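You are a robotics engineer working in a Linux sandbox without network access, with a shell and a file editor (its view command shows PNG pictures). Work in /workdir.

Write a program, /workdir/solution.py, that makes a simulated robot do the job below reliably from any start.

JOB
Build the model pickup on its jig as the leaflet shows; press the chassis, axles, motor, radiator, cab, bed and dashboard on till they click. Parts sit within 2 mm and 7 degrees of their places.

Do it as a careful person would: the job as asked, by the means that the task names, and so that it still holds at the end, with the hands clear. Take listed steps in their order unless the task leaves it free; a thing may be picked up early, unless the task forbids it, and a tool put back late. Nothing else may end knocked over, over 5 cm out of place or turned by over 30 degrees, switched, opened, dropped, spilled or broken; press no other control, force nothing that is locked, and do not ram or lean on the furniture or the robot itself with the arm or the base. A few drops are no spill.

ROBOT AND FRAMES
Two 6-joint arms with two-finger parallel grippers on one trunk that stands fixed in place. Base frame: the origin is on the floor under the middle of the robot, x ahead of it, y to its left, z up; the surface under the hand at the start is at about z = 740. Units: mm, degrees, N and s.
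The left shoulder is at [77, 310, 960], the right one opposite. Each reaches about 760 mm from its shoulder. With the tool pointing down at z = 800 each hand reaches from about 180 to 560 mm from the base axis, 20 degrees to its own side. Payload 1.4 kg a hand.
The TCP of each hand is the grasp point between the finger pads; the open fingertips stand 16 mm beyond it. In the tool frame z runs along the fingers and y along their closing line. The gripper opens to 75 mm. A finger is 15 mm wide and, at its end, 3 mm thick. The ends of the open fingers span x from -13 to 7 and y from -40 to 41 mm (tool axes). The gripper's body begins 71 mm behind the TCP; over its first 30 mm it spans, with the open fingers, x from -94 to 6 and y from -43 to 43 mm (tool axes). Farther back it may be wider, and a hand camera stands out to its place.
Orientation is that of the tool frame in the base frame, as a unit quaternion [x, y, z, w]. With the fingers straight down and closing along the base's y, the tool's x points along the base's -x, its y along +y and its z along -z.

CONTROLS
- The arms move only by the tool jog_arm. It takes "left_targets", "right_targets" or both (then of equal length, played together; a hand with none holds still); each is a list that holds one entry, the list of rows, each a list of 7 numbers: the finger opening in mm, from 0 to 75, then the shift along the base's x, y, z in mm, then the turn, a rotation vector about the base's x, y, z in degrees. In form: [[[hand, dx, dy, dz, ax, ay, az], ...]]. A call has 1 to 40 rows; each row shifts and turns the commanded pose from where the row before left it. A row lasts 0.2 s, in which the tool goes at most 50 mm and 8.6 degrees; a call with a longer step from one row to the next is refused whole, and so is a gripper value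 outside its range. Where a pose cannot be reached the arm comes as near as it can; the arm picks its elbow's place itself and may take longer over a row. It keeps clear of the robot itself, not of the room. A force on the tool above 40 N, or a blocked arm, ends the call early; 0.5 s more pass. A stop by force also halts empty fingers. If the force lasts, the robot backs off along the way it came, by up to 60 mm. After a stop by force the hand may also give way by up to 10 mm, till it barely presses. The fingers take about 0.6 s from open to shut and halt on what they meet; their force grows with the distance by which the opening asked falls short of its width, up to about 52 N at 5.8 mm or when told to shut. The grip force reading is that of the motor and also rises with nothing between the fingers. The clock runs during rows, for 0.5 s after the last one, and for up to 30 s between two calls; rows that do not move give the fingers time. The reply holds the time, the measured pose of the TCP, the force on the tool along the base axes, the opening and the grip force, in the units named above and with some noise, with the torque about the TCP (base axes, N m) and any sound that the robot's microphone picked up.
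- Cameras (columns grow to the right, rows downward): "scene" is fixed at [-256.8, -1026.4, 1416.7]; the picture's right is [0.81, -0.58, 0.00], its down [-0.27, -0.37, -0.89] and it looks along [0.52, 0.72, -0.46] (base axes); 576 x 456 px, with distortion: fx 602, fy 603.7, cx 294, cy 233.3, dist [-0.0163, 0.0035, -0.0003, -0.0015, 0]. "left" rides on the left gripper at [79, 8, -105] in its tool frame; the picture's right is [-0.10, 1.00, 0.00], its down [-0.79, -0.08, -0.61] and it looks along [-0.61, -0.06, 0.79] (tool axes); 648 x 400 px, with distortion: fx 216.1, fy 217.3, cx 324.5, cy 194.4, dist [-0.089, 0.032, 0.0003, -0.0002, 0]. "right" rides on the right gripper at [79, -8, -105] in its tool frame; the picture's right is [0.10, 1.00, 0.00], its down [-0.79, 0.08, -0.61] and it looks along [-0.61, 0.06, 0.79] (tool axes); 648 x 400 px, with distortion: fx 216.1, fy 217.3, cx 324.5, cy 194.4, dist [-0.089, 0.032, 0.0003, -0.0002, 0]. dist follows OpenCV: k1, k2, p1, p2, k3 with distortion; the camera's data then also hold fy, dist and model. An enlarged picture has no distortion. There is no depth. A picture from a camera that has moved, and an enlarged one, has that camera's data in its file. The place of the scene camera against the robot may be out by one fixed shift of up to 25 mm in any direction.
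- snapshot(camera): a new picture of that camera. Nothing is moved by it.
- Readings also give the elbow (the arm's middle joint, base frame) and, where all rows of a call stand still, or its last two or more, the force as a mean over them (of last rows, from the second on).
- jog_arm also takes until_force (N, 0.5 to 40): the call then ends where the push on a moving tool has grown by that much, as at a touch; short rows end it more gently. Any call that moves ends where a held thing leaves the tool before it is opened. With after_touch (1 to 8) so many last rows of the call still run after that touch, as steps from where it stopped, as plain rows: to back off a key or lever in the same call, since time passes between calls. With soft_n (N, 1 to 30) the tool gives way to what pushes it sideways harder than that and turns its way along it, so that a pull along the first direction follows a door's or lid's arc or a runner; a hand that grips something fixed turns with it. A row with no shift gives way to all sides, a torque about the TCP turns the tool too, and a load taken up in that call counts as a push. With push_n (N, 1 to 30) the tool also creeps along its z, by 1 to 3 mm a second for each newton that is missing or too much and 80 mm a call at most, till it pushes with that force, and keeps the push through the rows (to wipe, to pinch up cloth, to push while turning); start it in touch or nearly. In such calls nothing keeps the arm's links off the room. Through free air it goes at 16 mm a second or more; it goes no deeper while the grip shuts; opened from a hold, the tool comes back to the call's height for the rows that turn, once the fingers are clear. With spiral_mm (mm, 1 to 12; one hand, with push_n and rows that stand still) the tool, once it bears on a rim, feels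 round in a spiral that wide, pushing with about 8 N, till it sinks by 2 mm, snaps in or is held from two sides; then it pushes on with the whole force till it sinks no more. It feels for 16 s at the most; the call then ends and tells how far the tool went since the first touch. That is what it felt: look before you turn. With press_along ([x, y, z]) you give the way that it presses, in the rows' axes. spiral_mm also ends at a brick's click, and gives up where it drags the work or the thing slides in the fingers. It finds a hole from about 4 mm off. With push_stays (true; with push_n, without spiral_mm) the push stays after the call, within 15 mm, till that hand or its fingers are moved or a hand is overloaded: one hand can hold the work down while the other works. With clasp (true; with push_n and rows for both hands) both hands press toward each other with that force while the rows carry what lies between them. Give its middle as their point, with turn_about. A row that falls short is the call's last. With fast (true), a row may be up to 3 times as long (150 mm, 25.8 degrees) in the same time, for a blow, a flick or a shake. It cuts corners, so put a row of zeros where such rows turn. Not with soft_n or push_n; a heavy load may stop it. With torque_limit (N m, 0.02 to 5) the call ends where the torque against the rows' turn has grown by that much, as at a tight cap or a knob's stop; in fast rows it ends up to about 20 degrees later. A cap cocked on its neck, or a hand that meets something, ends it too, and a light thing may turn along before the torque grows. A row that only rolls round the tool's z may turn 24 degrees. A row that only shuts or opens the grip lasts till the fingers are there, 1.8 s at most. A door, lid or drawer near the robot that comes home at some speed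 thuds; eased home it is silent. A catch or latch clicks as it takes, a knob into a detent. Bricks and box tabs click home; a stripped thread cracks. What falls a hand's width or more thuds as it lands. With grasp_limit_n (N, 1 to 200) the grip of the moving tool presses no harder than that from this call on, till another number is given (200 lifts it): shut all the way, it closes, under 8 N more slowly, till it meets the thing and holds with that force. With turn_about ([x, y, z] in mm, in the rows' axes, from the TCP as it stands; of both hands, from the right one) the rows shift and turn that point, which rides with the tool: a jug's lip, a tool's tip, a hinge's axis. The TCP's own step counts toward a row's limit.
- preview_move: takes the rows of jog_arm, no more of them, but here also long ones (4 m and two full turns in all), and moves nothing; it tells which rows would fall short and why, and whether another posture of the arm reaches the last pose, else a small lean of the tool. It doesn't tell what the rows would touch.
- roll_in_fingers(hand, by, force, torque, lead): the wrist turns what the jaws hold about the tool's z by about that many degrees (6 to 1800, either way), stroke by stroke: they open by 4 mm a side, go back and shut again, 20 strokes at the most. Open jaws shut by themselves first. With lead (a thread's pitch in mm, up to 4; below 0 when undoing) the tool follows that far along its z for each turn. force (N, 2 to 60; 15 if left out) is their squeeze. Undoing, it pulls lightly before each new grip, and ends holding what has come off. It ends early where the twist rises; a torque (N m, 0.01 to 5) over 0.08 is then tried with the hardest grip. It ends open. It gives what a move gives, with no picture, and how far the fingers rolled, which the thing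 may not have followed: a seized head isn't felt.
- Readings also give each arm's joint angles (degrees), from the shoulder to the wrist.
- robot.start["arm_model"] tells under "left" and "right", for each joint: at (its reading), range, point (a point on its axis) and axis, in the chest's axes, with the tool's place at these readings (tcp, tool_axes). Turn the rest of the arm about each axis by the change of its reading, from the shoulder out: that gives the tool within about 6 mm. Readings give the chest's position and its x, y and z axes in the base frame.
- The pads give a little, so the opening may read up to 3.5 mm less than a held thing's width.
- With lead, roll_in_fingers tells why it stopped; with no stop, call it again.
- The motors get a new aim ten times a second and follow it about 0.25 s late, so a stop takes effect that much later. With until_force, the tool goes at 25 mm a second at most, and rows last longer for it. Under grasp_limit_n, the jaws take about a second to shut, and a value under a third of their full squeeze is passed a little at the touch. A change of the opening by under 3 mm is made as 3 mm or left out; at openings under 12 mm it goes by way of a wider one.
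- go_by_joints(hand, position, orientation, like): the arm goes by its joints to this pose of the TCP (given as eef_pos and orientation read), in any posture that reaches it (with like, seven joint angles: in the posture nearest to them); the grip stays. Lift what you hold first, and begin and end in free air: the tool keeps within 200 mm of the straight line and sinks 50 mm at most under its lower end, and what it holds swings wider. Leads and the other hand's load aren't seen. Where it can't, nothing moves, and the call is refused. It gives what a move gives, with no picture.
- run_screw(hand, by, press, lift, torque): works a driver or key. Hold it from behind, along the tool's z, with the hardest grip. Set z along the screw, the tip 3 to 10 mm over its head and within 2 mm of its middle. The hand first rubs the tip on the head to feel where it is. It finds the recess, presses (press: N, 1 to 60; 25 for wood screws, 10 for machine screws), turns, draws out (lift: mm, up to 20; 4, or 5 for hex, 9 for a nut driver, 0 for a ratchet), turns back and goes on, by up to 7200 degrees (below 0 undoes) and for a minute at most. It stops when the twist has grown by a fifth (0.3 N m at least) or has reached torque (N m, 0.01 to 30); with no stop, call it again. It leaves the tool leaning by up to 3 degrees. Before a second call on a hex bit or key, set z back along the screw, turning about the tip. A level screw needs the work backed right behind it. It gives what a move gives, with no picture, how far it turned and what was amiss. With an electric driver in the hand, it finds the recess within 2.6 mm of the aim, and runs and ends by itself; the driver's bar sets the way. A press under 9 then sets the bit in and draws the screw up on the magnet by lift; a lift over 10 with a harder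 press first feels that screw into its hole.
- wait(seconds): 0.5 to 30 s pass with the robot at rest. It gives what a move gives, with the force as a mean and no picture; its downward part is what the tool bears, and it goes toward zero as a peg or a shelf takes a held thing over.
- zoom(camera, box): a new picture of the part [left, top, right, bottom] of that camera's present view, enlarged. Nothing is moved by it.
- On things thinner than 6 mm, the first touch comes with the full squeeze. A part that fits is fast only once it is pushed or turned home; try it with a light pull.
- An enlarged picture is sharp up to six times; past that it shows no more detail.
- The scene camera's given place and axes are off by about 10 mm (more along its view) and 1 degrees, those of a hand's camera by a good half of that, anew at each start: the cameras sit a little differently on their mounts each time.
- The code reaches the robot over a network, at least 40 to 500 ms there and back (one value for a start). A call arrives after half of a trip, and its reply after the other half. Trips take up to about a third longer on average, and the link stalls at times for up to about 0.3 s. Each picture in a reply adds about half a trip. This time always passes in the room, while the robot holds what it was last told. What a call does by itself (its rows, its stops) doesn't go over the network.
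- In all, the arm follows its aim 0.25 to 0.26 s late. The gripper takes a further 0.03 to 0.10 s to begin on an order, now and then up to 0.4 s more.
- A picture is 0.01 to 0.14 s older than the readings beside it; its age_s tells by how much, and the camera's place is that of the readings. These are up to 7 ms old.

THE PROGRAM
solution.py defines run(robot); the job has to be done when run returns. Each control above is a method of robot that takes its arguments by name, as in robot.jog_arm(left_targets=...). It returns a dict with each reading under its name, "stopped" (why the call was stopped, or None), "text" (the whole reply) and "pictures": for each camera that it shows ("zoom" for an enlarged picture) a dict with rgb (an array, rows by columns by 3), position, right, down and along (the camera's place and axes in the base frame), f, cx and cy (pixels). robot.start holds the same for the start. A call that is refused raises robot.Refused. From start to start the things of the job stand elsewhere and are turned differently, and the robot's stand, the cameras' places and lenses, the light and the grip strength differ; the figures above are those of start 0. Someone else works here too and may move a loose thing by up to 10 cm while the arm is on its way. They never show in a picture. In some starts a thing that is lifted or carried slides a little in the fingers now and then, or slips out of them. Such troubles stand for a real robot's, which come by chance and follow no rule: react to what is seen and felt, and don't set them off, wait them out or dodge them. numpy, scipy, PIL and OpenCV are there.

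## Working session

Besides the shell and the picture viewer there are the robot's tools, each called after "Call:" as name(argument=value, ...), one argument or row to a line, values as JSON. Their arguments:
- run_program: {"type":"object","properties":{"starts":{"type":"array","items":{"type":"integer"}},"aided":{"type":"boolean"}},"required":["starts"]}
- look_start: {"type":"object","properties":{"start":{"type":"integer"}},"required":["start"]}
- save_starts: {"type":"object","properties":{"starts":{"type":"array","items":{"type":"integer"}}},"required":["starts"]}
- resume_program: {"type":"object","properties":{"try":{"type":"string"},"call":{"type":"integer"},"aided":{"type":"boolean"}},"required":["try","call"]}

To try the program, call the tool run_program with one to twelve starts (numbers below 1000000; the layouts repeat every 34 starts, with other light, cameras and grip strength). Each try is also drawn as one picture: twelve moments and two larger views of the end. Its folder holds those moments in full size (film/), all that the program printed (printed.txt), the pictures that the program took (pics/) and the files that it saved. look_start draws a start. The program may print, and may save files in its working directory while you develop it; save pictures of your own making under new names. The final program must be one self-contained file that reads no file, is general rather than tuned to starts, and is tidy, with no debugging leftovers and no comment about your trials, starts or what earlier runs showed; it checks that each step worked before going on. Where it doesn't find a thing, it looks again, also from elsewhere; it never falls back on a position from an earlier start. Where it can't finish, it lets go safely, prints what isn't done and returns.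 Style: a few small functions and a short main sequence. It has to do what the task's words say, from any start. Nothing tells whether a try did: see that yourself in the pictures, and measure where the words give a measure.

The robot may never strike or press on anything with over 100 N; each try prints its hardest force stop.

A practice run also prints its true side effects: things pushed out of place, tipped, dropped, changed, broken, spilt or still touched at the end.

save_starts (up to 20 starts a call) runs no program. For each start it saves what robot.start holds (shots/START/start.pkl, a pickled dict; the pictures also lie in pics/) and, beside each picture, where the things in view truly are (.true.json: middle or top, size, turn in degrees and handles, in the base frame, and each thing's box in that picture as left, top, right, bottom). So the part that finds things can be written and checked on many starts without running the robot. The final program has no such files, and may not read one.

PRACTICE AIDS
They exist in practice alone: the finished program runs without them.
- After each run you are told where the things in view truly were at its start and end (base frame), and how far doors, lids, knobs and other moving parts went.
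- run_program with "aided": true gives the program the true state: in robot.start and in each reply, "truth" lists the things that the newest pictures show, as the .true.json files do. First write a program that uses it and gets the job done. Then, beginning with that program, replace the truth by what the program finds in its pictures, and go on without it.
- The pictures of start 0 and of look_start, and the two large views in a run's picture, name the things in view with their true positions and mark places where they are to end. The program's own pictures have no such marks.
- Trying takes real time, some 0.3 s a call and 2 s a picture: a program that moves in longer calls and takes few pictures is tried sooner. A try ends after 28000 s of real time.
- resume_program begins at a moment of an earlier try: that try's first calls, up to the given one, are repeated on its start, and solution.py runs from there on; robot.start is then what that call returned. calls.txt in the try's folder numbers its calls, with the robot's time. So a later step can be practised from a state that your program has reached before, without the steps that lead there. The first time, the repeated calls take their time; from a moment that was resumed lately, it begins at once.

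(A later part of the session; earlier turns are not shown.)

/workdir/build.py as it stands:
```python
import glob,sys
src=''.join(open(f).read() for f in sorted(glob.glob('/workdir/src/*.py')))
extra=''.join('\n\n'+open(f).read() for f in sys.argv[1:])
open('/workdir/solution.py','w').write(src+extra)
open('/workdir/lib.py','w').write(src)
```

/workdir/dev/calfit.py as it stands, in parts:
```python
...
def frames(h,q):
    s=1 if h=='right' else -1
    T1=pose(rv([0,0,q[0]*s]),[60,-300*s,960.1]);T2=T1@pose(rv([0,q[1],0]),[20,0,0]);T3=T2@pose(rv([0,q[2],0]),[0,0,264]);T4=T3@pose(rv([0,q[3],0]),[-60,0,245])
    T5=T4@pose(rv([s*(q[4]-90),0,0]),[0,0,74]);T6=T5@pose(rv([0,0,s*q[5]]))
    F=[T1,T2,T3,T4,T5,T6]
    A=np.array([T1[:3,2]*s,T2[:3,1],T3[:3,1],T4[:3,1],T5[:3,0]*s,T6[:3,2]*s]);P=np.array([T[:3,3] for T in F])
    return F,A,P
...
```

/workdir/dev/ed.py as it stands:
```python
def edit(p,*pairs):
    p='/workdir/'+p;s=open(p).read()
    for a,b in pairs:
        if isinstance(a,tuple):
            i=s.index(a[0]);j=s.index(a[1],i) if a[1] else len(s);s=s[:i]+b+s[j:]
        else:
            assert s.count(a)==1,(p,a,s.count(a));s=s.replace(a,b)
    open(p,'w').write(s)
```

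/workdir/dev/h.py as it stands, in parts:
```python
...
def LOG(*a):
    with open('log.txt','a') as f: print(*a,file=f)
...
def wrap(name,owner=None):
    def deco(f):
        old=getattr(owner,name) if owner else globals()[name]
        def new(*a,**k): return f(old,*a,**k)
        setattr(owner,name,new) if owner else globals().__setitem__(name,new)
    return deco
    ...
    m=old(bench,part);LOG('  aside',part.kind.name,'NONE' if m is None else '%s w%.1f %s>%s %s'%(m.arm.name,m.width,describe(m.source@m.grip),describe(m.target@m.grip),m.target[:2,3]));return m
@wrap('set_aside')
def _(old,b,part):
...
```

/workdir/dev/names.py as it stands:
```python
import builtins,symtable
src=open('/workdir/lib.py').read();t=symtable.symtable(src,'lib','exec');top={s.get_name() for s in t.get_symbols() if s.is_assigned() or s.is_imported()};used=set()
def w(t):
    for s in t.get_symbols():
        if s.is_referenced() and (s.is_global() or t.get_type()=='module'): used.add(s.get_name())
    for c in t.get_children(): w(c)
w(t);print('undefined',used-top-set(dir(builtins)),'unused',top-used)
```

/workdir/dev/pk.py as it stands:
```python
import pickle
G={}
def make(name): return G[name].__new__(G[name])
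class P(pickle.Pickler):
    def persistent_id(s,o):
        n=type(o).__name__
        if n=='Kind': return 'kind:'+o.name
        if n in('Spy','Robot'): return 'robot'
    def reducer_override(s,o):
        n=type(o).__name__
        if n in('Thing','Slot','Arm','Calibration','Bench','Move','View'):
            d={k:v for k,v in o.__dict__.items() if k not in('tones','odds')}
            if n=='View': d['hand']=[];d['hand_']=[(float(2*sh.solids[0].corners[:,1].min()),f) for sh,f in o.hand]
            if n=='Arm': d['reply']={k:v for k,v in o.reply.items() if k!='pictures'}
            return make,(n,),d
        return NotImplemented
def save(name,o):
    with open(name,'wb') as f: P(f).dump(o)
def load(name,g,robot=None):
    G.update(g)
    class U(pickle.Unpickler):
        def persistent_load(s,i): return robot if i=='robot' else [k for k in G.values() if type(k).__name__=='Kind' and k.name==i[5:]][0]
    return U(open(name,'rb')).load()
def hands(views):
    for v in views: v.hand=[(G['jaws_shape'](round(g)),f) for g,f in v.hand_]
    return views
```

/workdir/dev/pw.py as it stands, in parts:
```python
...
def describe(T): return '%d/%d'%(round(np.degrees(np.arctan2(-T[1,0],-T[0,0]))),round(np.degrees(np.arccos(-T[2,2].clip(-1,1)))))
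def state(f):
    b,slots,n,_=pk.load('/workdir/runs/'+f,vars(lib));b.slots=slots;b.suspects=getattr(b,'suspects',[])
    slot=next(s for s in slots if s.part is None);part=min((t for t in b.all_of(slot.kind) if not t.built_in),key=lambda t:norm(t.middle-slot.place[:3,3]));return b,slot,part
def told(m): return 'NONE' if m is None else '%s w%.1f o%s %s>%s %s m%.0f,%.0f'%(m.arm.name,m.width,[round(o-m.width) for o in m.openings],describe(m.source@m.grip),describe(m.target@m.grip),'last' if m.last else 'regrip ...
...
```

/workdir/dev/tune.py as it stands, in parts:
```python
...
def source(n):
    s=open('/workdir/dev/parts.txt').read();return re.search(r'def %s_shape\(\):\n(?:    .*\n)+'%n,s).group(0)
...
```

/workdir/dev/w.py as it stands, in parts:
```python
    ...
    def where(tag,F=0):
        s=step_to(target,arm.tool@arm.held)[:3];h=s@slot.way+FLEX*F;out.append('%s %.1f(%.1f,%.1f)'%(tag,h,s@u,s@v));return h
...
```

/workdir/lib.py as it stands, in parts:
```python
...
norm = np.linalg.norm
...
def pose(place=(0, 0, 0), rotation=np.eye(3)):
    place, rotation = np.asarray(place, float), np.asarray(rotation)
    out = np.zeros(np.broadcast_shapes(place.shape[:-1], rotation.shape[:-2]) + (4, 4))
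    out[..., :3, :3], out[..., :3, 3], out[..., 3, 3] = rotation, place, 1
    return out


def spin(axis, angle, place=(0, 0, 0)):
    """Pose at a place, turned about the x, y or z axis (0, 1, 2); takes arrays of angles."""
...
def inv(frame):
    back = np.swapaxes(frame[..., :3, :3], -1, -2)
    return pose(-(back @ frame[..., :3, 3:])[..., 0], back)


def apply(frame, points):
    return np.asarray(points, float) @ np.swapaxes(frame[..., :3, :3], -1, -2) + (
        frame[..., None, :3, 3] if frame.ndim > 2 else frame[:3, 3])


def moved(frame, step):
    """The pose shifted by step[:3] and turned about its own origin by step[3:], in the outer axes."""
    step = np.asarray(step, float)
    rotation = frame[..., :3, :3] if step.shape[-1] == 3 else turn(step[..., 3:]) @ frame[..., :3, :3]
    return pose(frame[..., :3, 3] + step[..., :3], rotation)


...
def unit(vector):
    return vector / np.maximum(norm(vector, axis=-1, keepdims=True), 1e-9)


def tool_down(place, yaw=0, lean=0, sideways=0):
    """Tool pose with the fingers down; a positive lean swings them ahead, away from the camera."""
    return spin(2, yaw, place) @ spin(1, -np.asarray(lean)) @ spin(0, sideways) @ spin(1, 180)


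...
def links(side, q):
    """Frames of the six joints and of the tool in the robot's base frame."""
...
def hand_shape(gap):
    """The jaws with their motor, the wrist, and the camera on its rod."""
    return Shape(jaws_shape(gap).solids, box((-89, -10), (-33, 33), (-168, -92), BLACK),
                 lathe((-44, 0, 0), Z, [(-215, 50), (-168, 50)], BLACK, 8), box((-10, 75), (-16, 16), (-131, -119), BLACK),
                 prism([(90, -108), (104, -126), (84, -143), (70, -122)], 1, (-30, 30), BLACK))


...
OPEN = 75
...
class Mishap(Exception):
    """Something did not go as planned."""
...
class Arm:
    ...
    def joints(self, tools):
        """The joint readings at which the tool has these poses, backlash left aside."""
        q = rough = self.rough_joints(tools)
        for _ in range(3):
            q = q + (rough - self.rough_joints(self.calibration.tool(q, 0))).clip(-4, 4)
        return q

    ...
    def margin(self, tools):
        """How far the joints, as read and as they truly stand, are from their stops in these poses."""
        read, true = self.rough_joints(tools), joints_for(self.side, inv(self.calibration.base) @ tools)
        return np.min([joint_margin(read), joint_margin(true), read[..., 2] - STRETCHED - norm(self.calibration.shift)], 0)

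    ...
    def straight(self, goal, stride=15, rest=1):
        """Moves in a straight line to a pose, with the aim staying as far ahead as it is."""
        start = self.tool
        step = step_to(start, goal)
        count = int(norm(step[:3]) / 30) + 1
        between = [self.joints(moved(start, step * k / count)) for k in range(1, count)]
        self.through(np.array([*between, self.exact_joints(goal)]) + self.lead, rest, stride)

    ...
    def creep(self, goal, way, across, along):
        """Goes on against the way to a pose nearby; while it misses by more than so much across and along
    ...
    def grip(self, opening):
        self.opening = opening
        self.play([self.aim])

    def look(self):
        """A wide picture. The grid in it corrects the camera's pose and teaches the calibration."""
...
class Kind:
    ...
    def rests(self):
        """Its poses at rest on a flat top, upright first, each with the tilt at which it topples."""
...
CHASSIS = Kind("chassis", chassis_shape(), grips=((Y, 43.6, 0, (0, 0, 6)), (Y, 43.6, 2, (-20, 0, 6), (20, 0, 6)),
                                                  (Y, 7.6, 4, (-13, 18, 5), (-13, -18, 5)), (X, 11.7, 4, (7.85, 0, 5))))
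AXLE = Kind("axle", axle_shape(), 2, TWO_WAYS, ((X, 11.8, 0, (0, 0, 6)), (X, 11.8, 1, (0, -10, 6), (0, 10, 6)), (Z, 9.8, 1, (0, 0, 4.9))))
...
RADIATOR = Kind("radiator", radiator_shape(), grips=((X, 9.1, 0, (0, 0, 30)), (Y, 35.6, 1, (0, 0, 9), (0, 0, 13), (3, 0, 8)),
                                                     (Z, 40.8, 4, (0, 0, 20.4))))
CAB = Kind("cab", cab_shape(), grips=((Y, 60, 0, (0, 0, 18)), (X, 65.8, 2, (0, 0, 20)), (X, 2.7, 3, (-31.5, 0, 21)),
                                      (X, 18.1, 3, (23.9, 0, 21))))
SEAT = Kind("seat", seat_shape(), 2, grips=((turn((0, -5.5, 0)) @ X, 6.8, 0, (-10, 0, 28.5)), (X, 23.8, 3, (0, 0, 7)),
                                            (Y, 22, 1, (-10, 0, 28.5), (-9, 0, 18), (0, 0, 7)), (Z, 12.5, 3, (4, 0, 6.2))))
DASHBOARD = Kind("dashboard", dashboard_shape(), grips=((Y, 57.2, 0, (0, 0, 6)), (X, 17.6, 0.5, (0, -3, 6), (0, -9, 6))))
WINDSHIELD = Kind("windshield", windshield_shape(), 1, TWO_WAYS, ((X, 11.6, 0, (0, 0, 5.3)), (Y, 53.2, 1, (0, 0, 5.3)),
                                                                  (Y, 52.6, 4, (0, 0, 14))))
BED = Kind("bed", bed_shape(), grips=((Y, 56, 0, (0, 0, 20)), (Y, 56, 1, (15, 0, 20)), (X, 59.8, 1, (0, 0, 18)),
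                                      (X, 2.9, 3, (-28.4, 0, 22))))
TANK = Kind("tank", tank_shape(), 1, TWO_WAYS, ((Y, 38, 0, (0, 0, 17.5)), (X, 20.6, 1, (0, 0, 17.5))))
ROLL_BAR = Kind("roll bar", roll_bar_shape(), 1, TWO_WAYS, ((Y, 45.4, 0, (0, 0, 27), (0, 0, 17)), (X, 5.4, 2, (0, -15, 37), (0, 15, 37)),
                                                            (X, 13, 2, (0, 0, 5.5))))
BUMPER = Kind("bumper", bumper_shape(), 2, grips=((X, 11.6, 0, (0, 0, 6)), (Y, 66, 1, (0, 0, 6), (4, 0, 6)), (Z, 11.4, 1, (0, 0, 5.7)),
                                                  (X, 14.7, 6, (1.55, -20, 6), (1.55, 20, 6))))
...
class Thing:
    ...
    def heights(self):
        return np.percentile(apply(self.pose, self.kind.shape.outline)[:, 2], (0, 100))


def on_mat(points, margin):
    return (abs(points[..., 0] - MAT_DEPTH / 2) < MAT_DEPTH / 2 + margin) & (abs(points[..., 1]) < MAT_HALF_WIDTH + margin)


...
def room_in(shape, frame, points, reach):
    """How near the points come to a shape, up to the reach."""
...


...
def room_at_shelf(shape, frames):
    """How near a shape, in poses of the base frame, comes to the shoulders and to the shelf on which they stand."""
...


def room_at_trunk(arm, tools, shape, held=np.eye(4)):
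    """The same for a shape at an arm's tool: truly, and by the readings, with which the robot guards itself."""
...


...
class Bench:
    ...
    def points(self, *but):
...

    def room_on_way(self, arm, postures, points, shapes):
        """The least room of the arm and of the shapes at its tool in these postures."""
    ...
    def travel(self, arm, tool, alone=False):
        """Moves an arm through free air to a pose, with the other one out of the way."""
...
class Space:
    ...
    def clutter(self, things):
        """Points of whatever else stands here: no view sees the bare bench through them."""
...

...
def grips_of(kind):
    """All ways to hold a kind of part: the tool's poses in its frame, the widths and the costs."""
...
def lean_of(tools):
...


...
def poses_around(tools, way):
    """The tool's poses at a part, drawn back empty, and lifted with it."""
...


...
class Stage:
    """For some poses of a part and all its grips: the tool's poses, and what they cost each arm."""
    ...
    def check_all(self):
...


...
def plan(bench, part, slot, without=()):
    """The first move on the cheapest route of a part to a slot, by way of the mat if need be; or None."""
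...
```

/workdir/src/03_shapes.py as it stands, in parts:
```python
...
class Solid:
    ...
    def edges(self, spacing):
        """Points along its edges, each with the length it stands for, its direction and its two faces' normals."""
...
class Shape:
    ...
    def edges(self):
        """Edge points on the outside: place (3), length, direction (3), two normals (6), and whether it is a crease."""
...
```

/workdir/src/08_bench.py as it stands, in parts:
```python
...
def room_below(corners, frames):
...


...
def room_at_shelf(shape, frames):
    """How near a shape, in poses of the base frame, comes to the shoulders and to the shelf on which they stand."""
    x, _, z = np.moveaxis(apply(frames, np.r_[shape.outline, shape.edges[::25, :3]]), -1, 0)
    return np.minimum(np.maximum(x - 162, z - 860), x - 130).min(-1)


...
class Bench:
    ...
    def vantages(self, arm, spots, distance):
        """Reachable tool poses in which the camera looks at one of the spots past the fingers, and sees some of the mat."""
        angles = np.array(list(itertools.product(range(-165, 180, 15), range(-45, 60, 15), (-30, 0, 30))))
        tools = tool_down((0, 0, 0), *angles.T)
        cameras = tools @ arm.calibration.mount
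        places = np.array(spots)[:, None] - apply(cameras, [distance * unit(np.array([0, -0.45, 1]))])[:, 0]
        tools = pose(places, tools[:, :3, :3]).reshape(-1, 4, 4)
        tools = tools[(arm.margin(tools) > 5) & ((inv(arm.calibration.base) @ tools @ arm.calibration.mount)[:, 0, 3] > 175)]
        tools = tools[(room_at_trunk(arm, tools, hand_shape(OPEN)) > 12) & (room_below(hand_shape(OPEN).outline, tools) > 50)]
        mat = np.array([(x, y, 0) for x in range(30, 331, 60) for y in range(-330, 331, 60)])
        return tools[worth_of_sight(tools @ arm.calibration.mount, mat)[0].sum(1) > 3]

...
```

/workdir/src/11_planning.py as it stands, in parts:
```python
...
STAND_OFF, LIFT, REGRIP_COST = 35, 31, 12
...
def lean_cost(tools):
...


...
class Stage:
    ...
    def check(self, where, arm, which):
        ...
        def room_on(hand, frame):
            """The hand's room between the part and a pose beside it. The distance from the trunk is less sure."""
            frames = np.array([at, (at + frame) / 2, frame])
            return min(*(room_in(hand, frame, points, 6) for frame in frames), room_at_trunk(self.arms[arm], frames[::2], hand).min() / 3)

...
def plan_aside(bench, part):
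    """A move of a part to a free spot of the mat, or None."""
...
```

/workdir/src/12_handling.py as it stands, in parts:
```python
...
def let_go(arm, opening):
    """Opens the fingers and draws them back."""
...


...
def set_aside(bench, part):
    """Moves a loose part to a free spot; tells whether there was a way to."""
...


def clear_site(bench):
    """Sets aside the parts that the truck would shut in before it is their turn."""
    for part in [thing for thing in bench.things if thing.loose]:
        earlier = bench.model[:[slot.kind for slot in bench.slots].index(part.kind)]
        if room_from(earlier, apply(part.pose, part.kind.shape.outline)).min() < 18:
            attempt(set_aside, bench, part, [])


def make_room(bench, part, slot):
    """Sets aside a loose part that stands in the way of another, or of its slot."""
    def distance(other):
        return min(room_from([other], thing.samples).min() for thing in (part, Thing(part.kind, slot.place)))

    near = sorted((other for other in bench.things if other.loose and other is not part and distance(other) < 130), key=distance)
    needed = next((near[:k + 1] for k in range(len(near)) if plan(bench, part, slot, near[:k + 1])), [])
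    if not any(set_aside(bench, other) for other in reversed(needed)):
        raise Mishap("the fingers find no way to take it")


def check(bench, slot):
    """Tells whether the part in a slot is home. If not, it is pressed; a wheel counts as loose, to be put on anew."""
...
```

```bash
cd /workdir && export OMP_NUM_THREADS=1 OPENBLAS_NUM_THREADS=1; cat > /tmp/q.py <<'EOF'
import sys;sys.path.insert(0,'/workdir/dev')
from pw import *
def trunk(m):
    T=np.array(poses_around(m.source@m.grip,m.way));return room_at_trunk(m.arm,T[:2],hand_shape(m.openings[0])).round()
for f,kinds in (('046_start47/s0318.pkl',[AXLE]),('046_start49/s0614.pkl',[RADIATOR,WINDSHIELD,ROLL_BAR,BUMPER,SEAT,DASHBOARD,CAB,BED]),('046_start48/s0760.pkl',[SEAT,DASHBOARD,BUMPER,BED]),('046_start50/s1008.pkl',[DASHBOARD,WINDSHIELD,TANK,BUMPER,BED]),('046_start50/s0214.pkl',[CHASSIS])):
    b,slot,part=state(f)
    for p in b.things:
        x=apply(inv(b.arms[0].calibration.base),p.middle)
        if p.kind in kinds and p.loose and (x[0]<235 or p.kind is AXLE):
            t=time.time();m=plan(b,p,next(s for s in b.slots if s.kind is p.kind and not s.part));print(f[9:11],p.kind.name,x[:2],told(m),*((m.way,trunk(m)) if m else()),'%.1fs'%(time.time()-t),flush=True)
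EOF
python /tmp/q.py
```

```text
47 axle [481.9 168.3] left w11.8 o[14, 5] -58/40>0/40 last m58,28 [0.6 0.3 0.8] [196. 183.] 2.6s
49 radiator [200.5 251.3] right w35.6 o[14, 14] 124/50>-120/40 regrip [ 254.9 -330.2] m44,23 [0. 0. 1.] [ 4. 20.] 5.9s
49 windshield [190.4 -73.5] right w11.6 o[14, 14] -6/21>-60/20 regrip [ 105. -285.] m45,49 [0.6 0.  0.8] [11. 24.] 12.8s
49 roll bar [ 206.7 -310.4] right w5.4 o[14, 14] 13/20>90/20 regrip [ 255. -330.] m44,41 [0. 0. 1.] [32. 44.] 19.0s
49 bumper [196.9 144.2] right w14.7 o[14, 14] -8/10>-30/10 regrip [  89.8 -120.3] m23,51 [0.6 0.  0.8] [ 6. 13.] 10.1s
48 seat [208.7 -56.9] right w22.0 o[14, 14] 113/19>90/20 last m38,43 [0. 0. 1.] [ 5. 11.] 4.0s
48 dashboard [ 214.3 -141.9] NONE 5.1s
48 bumper [192.8 311.9] left w66.0 o[9, 9] 26/20>-90/20 regrip [75.  -0.4] m37,32 [0. 0. 1.] [ 5. 16.] 11.5s
50 dashboard [ 198.1 -174.8] right w17.6 o[5, 14] -27/20>-60/20 regrip [ 180.4 -240.1] m39,43 [0. 0. 1.] [12. 23.] 5.3s
50 windshield [ 219.2 -223.8] right w11.6 o[14, 14] -1/20>90/20 regrip [ 60. -90.] m45,35 [0. 0. 1.] [31. 43.] 14.0s
50 tank [ 187.6 -286.4] left w20.6 o[3, 14] -138/50>0/50 last m20,48 [0. 0. 1.] [ 2. 22.] 8.8s
50 bumper [209.3 268.8] left w66.0 o[8, 9] 17/20>-90/20 regrip [ 75.  194.6] m39,46 [0. 0. 1.] [15. 27.] 10.1s
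50 bumper [214.1 325.8] left w14.7 o[14, 14] -9/10>90/10 regrip [179.6 210. ] m37,28 [0. 0. 1.] [15. 22.] 9.2s
50 chassis [194.6  34.9] right w7.6 o[14, 8] 83/10>-60/10 regrip [ 45.7 -91.2] m28,24 [0.6 0.  0.8] [3. 9.] 7.7s
```

```bash
cd /workdir && export OMP_NUM_THREADS=1 OPENBLAS_NUM_THREADS=1; sed -n '/^class Shape/,/def depth/p' src/03_shapes.py | head -70; cat > /tmp/q2.py <<'EOF'
import sys;sys.path.insert(0,'/workdir/dev')
from pw import *
H=hand_shape(36);print(len(H.edges),len(H.outline),len(H.corners),len(H.cloud))
b,slot,part=state('046_start48/s0760.pkl');m=plan(b,part,slot);a=m.arm
for h in range(0,40,5):
    T=m.source@m.grip@pose(-h*Z);R=links(a.side,a.joints(T))[-1];P=apply(R,H.edges[:,:3])
    print(h,R[:3,3],(inv(a.calibration.base)@T)[:3,3],room_at_shelf(H,R).round(1),np.maximum(P[:,0]-162,P[:,2]-860).min().round(1))
EOF
python /tmp/q2.py
```

```text
class Shape:
    """A rigid thing: points on its edges and on its skin, in its own frame."""

    def __init__(self, *groups):
        self.solids = [solid for group in groups for solid in group]
        self.corners = np.vstack([solid.corners for solid in self.solids])
        self.middles = np.array([solid.middle for solid in self.solids])
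        self.halves = np.array([solid.half for solid in self.solids])
        self.middle = (self.corners.min(0) + self.corners.max(0)) / 2
        self.radius = norm(self.corners - self.middle, axis=1).max()

    def depth(self, points, reach, solids=None):
1942 32 112 13774
0 [213.  -58.5 794.8] [215.2 -70.6 789.7] 9.5 -5.1
5 [213.8 -60.2 799.4] [216.  -72.1 794.4] 10.5 -2.6
10 [214.5 -61.8 804.1] [216.7 -73.7 799.1] 11.3 -0.2
15 [215.3 -63.5 808.7] [217.5 -75.2 803.8] 12.0 1.8
20 [216.1 -65.1 813.4] [218.3 -76.7 808.5] 12.8 4.7
25 [216.9 -66.8 818.1] [219.1 -78.3 813.2] 13.6 6.6
30 [217.7 -68.4 822.7] [219.8 -79.8 817.9] 14.4 8.5
35 [218.5 -70.1 827.4] [220.6 -81.3 822.6] 15.1 10.9
```

```bash
cd /workdir && cat > /tmp/e.py <<'EOF'
import sys;sys.path.insert(0,'/workdir/dev')
from ed import edit
edit('src/08_bench.py',
("apply(frames, np.r_[shape.outline, shape.edges[::25, :3]])","apply(frames, shape.edges[::2, :3])"),
("tools[(room_at_trunk(arm, tools, hand_shape(OPEN)) > 12) & (room_below(hand_shape(OPEN).outline, tools) > 50)]","tools[room_below(hand_shape(OPEN).outline, tools) > 50]"),
)
edit('src/11_planning.py',("room_at_trunk(self.arms[arm], frames[::2], hand)","room_at_trunk(self.arms[arm], frames, hand)"))
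EOF
python /tmp/e.py && python build.py dev/h.py; export OMP_NUM_THREADS=1 OPENBLAS_NUM_THREADS=1; python /tmp/q.py; python dev/shelf.py
```

```text
47 axle [481.9 168.3] left w11.8 o[14, 5] -58/40>0/40 last m58,28 [0.6 0.3 0.8] [196. 184.] 2.3s
49 radiator [200.5 251.3] left w35.6 o[5, 14] -56/20>-90/19 regrip [75.  19.3] m36,26 [0. 0. 1.] [ 4. 11.] 9.6s
49 windshield [190.4 -73.5] right w11.6 o[14, 14] -6/21>-60/20 regrip [ 105. -285.] m45,49 [0.6 0.  0.8] [11. 24.] 12.5s
49 roll bar [ 206.7 -310.4] right w45.4 o[3, 14] -77/40>-90/40 last m42,8 [0. 0. 1.] [2. 7.] 6.4s
49 bumper [196.9 144.2] right w14.7 o[14, 14] -8/10>-30/10 regrip [  89.8 -120.3] m23,51 [0.6 0.  0.8] [ 6. 13.] 9.8s
48 seat [208.7 -56.9] left w22.0 o[14, 14] -67/9>-90/10 last m22,12 [0. 0. 1.] [ 6. 14.] 4.1s
48 dashboard [ 214.3 -141.9] NONE 4.9s
48 bumper [192.8 311.9] left w66.0 o[9, 9] 26/20>-90/20 regrip [75.  -0.4] m37,32 [0. 0. 1.] [ 5. 16.] 9.8s
50 dashboard [ 198.1 -174.8] right w17.6 o[5, 14] -27/20>-60/20 regrip [ 180.4 -240.1] m39,43 [0. 0. 1.] [13. 23.] 5.4s
50 windshield [ 219.2 -223.8] right w11.6 o[14, 14] -1/20>90/20 regrip [ 60. -90.] m45,35 [0. 0. 1.] [31. 43.] 13.9s
50 tank [ 187.6 -286.4] left w20.6 o[3, 14] -138/50>0/50 last m20,48 [0. 0. 1.] [ 2. 21.] 7.9s
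50 bumper [209.3 268.8] left w66.0 o[8, 9] 17/20>-90/20 regrip [ 75.  194.6] m39,46 [0. 0. 1.] [16. 28.] 9.7s
50 bumper [214.1 325.8] left w14.7 o[14, 14] -9/10>90/10 regrip [179.6 210. ] m37,28 [0. 0. 1.] [15. 22.] 10.2s
50 chassis [194.6  34.9] right w7.6 o[14, 8] 83/10>-60/10 regrip [ 45.7 -91.2] m28,24 [0.6 0.  0.8] [3. 6.] 8.3s
right w7.6 o[14, 8] 83/10>-60/10 regrip [ 45.7 -91.2] m28,24
chassis    190:4444 200:6666 212:6666 225:6666
axle       190:4444 200:5555 212:6666 225:6666
motor      190:6666 200:6666 212:6666 225:6666
radiator   190:5555 200:5555 212:6666 225:6666
cab        190:6666 200:6666 212:6666 225:6666
seat       190:6666 200:6666 212:6666 225:6666
dashboard  190:6666 200:6666 212:6666 225:6666
windshield 190:6666 200:6666 212:6666 225:6666
bed        190:6666 200:6666 212:6666 225:6666
tank       190:6666 200:6666 212:6666 225:6666
roll bar   190:6666 200:6666 212:6666 225:6666
bumper     190:6666 200:6666 212:6666 225:6666
```

```bash
cd /workdir && export OMP_NUM_THREADS=1 OPENBLAS_NUM_THREADS=1; python - <<'EOF'
import sys;sys.path.insert(0,'/workdir/dev')
from pw import *
b,slot,part=state('046_start48/s1071.pkl');kind=part.kind;points=b.points(part)
print(part.middle,describe(part.pose),[(t.kind.name,t.middle) for t in b.things if norm(t.middle-part.middle)<140],(norm(b.clutter-part.middle,axis=1)<100).sum())
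print(told(plan(b,part,slot)))
G,W,C=grips_of(kind);S=Stage(b,kind,points,part.pose@kind.turns[:,None]@G);c0=S.costs.copy();S.check_all()
for g in np.flatnonzero(np.isfinite(c0).any((0,1))&(W<20)):
    tool=S.tools[0,g];H=hand_shape(23)
    if lean_of(tool)<45: print(g,describe(tool),G[g][:3,3],c0[0,:,g],S.costs[0,:,g],'trunk',[room_at_trunk(a,np.array(poses_around(tool,Z)),H).min().round() for a in b.arms],'pts',room_in(H,tool,points,9).round())
EOF
```

```text
[  30.7 -201.2    7.8] 74/179 [('dashboard', array([  30.7, -201.2,    7.8])), ('roll bar', array([ 103.3, -298.9,   22.6]))] 0
NONE
401 164/1 [-0.  -2.  23.5] [0.7 inf] [inf inf] trunk [np.float64(-48.0), np.float64(-41.0)] pts 9.0
402 164/1 [-0. -2. 21.] [0.7 inf] [inf inf] trunk [np.float64(-49.0), np.float64(-42.0)] pts 9.0
403 164/1 [-0.  -2.  18.5] [0.7 inf] [inf inf] trunk [np.float64(-51.0), np.float64(-44.0)] pts 9.0
406 164/11 [ 0.  -5.1 23.4] [0.2 inf] [inf inf] trunk [np.float64(-69.0), np.float64(-57.0)] pts 9.0
407 164/11 [ 0.  -4.6 20.9] [0.2 inf] [inf inf] trunk [np.float64(-68.0), np.float64(-56.0)] pts 9.0
411 -16/11 [ 0.  -7.  23.1] [0.1 0.1] [inf inf] trunk [np.float64(-65.0), np.float64(-60.0)] pts 9.0
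412 164/21 [ 0.  -8.  22.8] [0.5 3.3] [inf inf] trunk [np.float64(-108.0), np.float64(-97.0)] pts 9.0
413 164/21 [ 0.  -7.2 20.4] [0.5 3.4] [inf inf] trunk [np.float64(-108.0), np.float64(-96.0)] pts 9.0
417 -16/21 [ 0.  -9.9 22.1] [0.4 0.4] [inf inf] trunk [np.float64(-89.0), np.float64(-85.0)] pts 9.0
418 -16/21 [ 0.  -9.1 19.8] [0.4 0.4] [inf inf] trunk [np.float64(-88.0), np.float64(-84.0)] pts 9.0
419 164/31 [  0.  -10.9  21.7] [1.  2.9] [inf inf] trunk [np.float64(-143.0), np.float64(-131.0)] pts 9.0
420 164/31 [ 0.  -9.6 19.5] [1. 3.] [inf inf] trunk [np.float64(-142.0), np.float64(-130.0)] pts 9.0
424 -16/31 [  0.  -12.6  20.7] [1.  0.9] [inf inf] trunk [np.float64(-109.0), np.float64(-105.0)] pts 9.0
427 164/41 [  0.  -13.5  20. ] [2.2 3.7] [inf inf] trunk [np.float64(-171.0), np.float64(-160.0)] pts 9.0
432 -16/41 [  0.  -15.   18.8] [2.3 2.1] [inf inf] trunk [np.float64(-125.0), np.float64(-120.0)] pts 9.0
614 164/1 [-0.  -8.  23.5] [0.5 inf] [inf inf] trunk [np.float64(-50.0), np.float64(-43.0)] pts 9.0
615 164/1 [-0. -8. 21.] [0.5 inf] [inf inf] trunk [np.float64(-50.0), np.float64(-44.0)] pts 9.0
616 164/1 [-0.  -8.  18.5] [0.5 inf] [inf inf] trunk [np.float64(-53.0), np.float64(-46.0)] pts 9.0
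619 -16/1 [  0.  -10.   23.5] [0. 0.] [inf inf] trunk [np.float64(-43.0), np.float64(-37.0)] pts 9.0
620 -16/1 [  0. -10.  21.] [0. 0.] [inf inf] trunk [np.float64(-43.0), np.float64(-37.0)] pts 9.0
621 164/11 [  0.  -11.1  23.4] [0.2 inf] [inf inf] trunk [np.float64(-75.0), np.float64(-63.0)] pts 9.0
622 164/11 [  0.  -10.6  20.9] [0.2 inf] [inf inf] trunk [np.float64(-74.0), np.float64(-62.0)] pts 9.0
626 -16/11 [  0.  -13.   23.1] [0.1 0.1] [inf inf] trunk [np.float64(-71.0), np.float64(-66.0)] pts 9.0
627 -16/11 [  0.  -12.6  20.6] [0.1 0.1] [inf inf] trunk [np.float64(-70.0), np.float64(-65.0)] pts 9.0
629 164/21 [  0.  -14.   22.8] [0.5 2.9] [inf inf] trunk [np.float64(-114.0), np.float64(-102.0)] pts 9.0
630 164/21 [  0.  -13.2  20.4] [0.5 2.9] [inf inf] trunk [np.float64(-113.0), np.float64(-102.0)] pts 9.0
634 -16/21 [  0.  -15.9  22.1] [0.4 0.4] [inf inf] trunk [np.float64(-95.0), np.float64(-91.0)] pts 9.0
635 -16/21 [  0.  -15.1  19.8] [0.4 0.4] [inf inf] trunk [np.float64(-94.0), np.float64(-90.0)] pts 9.0
638 164/31 [  0.  -16.9  21.7] [1.  2.6] [inf inf] trunk [np.float64(-149.0), np.float64(-137.0)] pts 9.0
643 -16/31 [  0.  -18.6  20.7] [1.  0.9] [inf inf] trunk [np.float64(-115.0), np.float64(-111.0)] pts 9.0
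648 164/41 [  0.  -19.5  20. ] [2.2 3.4] [inf inf] trunk [np.float64(-177.0), np.float64(-166.0)] pts 9.0
653 -16/41 [  0.  -21.   18.8] [2.3 2.1] [inf inf] trunk [np.float64(-131.0), np.float64(-126.0)] pts 9.0
```

```bash
cd /workdir && cat >> src/11_planning.py <<'EOF'


def strokes_for(bench, part, points):
    """The strokes by which a part can slide on the mat, those first that take it farthest from the trunk and from other things."""
    shape, strokes = part.kind.shape, 50 * spin(2, range(0, 360, 20))[:, :3, 0]
    rooms = np.array([[room_in(shape, frame, points, 30) for frame in moved(part.pose, np.outer(range(6), stroke) / 4)] for stroke in strokes])
    ahead, now = (apply(inv(bench.arms[0].calibration.base), part.middle + way)[..., 0].clip(0, 270) for way in (strokes, 0))
    free = (rooms.min(1) > min(rooms[0, 0], 3) - 0.5) & (ahead >= now) & on_mat(part.middle + strokes, -15)
    free &= room_below(shape.outline, moved(part.pose, strokes)) > -2
    return strokes[free][np.argsort(-(ahead + rooms[:, -1] / 2)[free])]


def plan_nudge(bench, part):
    """An arm, the pose of its shut fingertips behind a part, and the stroke that pushes the part into the open."""
    hand, points, cloud = hand_shape(0), bench.points(part), apply(part.pose, part.kind.shape.cloud)
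    tools = tool_down((0, 0, 0), *np.array(list(itertools.product(range(-165, 181, 15), range(0, 41, 10), (-40, -20, 0, 20, 40)))).T)
    tools = moved(tools, part.middle * (1, 1, 0) - apply(tools, [(0, 0, 16)])[:, 0])
    tools = moved(tools, np.outer(3 + part.heights[0] - apply(tools, hand.outline)[..., 2].min(1), Z))
    fingers = apply(tools, hand.edges[::2, :3])
    for stroke in strokes_for(bench, part, points):
        way = unit(stroke)
        in_line = abs((cloud - part.middle) @ np.cross(Z, way)) < 15
        front = np.where(fingers[..., 2] < part.heights[1] + 2, fingers @ way, -np.inf).max(1)
        behind = moved(tools, np.outer((cloud[in_line] @ way).min() - 4 - front, way))
        stops = np.array([behind @ pose(-STAND_OFF * Z), behind @ pose(-STAND_OFF / 2 * Z), behind, moved(behind, stroke / 2), moved(behind, stroke)])
        margins = np.array([np.minimum(arm.margin(stops).min(0), room_at_trunk(arm, behind, hand)) for arm in bench.arms])
        costs = np.where(margins > 2, 8 * np.exp(-margins.clip(0) / 5) + lean_cost(behind), np.inf)
        for k, which in np.argwhere(costs < np.inf)[np.argsort(costs[costs < np.inf])]:
            if bench.room_on_way(bench.arms[k], bench.arms[k].joints(stops[:, which]), points, [(hand, pose())]) > 2 \
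                    and min(room_in(hand, stop, cloud, 3) for stop in stops[:3, which]) > 2:
                return bench.arms[k], behind[which], stroke
    raise Mishap("the fingers find no way to take it")
EOF
cat > /tmp/e.py <<'EOF'
import sys;sys.path.insert(0,'/workdir/dev')
from ed import edit
edit('src/12_handling.py',
('''    """Sets aside a loose part that stands in the way of another, or of its slot."""''','''    """Sets aside a loose part that stands in the way of another, or of its slot; or else nudges that one into the open."""'''),
('''    if not any(set_aside(bench, other) for other in reversed(needed)):
        raise Mishap("the fingers find no way to take it")
''','''    if not any(set_aside(bench, other) for other in reversed(needed)):
        if plan_aside(bench, part):
            raise Mishap("the fingers find no way to put it in")
        nudge(bench, part)
'''),
("def clear_site(bench):",'''def nudge(bench, part):
    """Slides a part that cannot be gripped where it lies, with the shut fingertips."""
    arm, tool, stroke = plan_nudge(bench, part)
    arm.grip(0)
    bench.travel(arm, tool @ pose(-STAND_OFF * Z))
    arm.look()
    arm.straight(tool @ pose(-8 * Z), stride=8)
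    if arm.creep(tool, -tool[:3, 2], 2, 1.5):
        arm.straight(moved(tool, stroke), stride=4)
        part.pose = moved(part.pose, 0.8 * stroke)
        arm.straight(moved(tool, 0.8 * stroke), stride=5)
    let_go(arm, 0)


def clear_site(bench):'''),
)
edit('dev/h.py',("@wrap('set_aside')","""@wrap('plan_nudge')
def _(old,bench,part):
    t=time.time();a,T,s=old(bench,part);LOG('  NUDGE',part.kind.name,a.name,describe(T),T[:3,2],T[:3,3],s,'%.0fs'%(time.time()-t));return a,T,s
@wrap('set_aside')"""))
EOF
python /tmp/e.py && python build.py dev/h.py && python dev/names.py; export OMP_NUM_THREADS=1 OPENBLAS_NUM_THREADS=1; cat > dev/nudge.py <<'EOF'
import sys;sys.path.insert(0,'/workdir/dev')
from pw import *
b,slot,part=state('046_start48/s1071.pkl')
def tell(part):
    t=time.time()
    try: a,T,s=plan_nudge(b,part);r='%s %s z%s tip %s stroke %s trunk %.0f'%(a.name,describe(T),T[:3,2],apply(inv(a.calibration.base)@T,(0,0,16)),s,room_at_trunk(a,T,hand_shape(0)))
    except Mishap: r='NONE'
    print(part.kind.name,apply(inv(b.arms[0].calibration.base),part.middle)[:2],r,'%.1fs'%(time.time()-t),flush=True)
tell(part);b.things=[t for t in b.things if not t.loose];b.clutter=b.clutter[:0]
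for kind,yaw in ((AXLE,0),(AXLE,15),(RADIATOR,0),(RADIATOR,20),(CHASSIS,90),(DASHBOARD,80)):
    rest=kind.rests[0][0] if kind is not RADIATOR else min((r for r,_ in kind.rests),key=lambda r:r[2,0])
    for x,y in ((192,-60),(200,-300)):
        tell(Thing(kind,spin(2,yaw,(x-187,y,0))@rest))
EOF
python dev/nudge.py
```

```text
undefined set() unused {'run'}
dashboard [ 215.2 -141.1] left -75/48 z[-0.5 -0.5 -0.7] tip [ 168.2 -125.2  755. ] stroke [ 47.  -17.1   0. ] trunk 3 1.6s
axle [190.3   0.3] left -75/44 z[-0.6 -0.4 -0.7] tip [167.7   0.4 755.2] stroke [50.  0.  0.] trunk 2 0.3s
axle [ 196.7 -239.7] right -90/41 z[-0.6 -0.1 -0.8] tip [ 176.2 -239.6  753.4] stroke [50.  0.  0.] trunk 7 0.3s
axle [190.3   0.3] NONE 0.8s
axle [ 196.7 -239.7] right -75/44 z[-0.6 -0.4 -0.7] tip [ 174.3 -239.6  754.4] stroke [50.  0.  0.] trunk 5 0.3s
radiator [191.4   0.3] left -90/48 z[-0.6 -0.4 -0.7] tip [167.2  35.2 756. ] stroke [ 25.  -43.3   0. ] trunk 3 0.8s
radiator [ 197.8 -239.7] right -90/40 z[-0.6 -0.  -0.8] tip [ 176.6 -275.9  752.3] stroke [25.  43.3  0. ] trunk 7 0.8s
radiator [191.4   0.7] left -90/48 z[-0.6 -0.4 -0.7] tip [167.   35.9 756. ] stroke [ 25.  -43.3   0. ] trunk 3 0.9s
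radiator [ 197.8 -239.3] right -90/40 z[-0.6 -0.  -0.8] tip [ 175.8 -276.8  752.3] stroke [25.  43.3  0. ] trunk 6 0.7s
chassis [190.4  -1.1] NONE 0.9s
chassis [ 196.8 -241.2] right -90/41 z[-0.6 -0.1 -0.8] tip [ 171.6 -378.2  753.1] stroke [ 8.7 49.2  0. ] trunk 3 0.9s
dashboard [189.8  -4.2] NONE 0.8s
dashboard [ 196.2 -244.2] right -90/40 z[-0.6 -0.  -0.8] tip [ 177.5 -275.9  752.3] stroke [25.  43.3  0. ] trunk 8 0.8s
```

```bash
cd /workdir; tar czf backup/$(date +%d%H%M).tgz src dev/*.py; python -m py_compile solution.py
```

```text
(no output)
```

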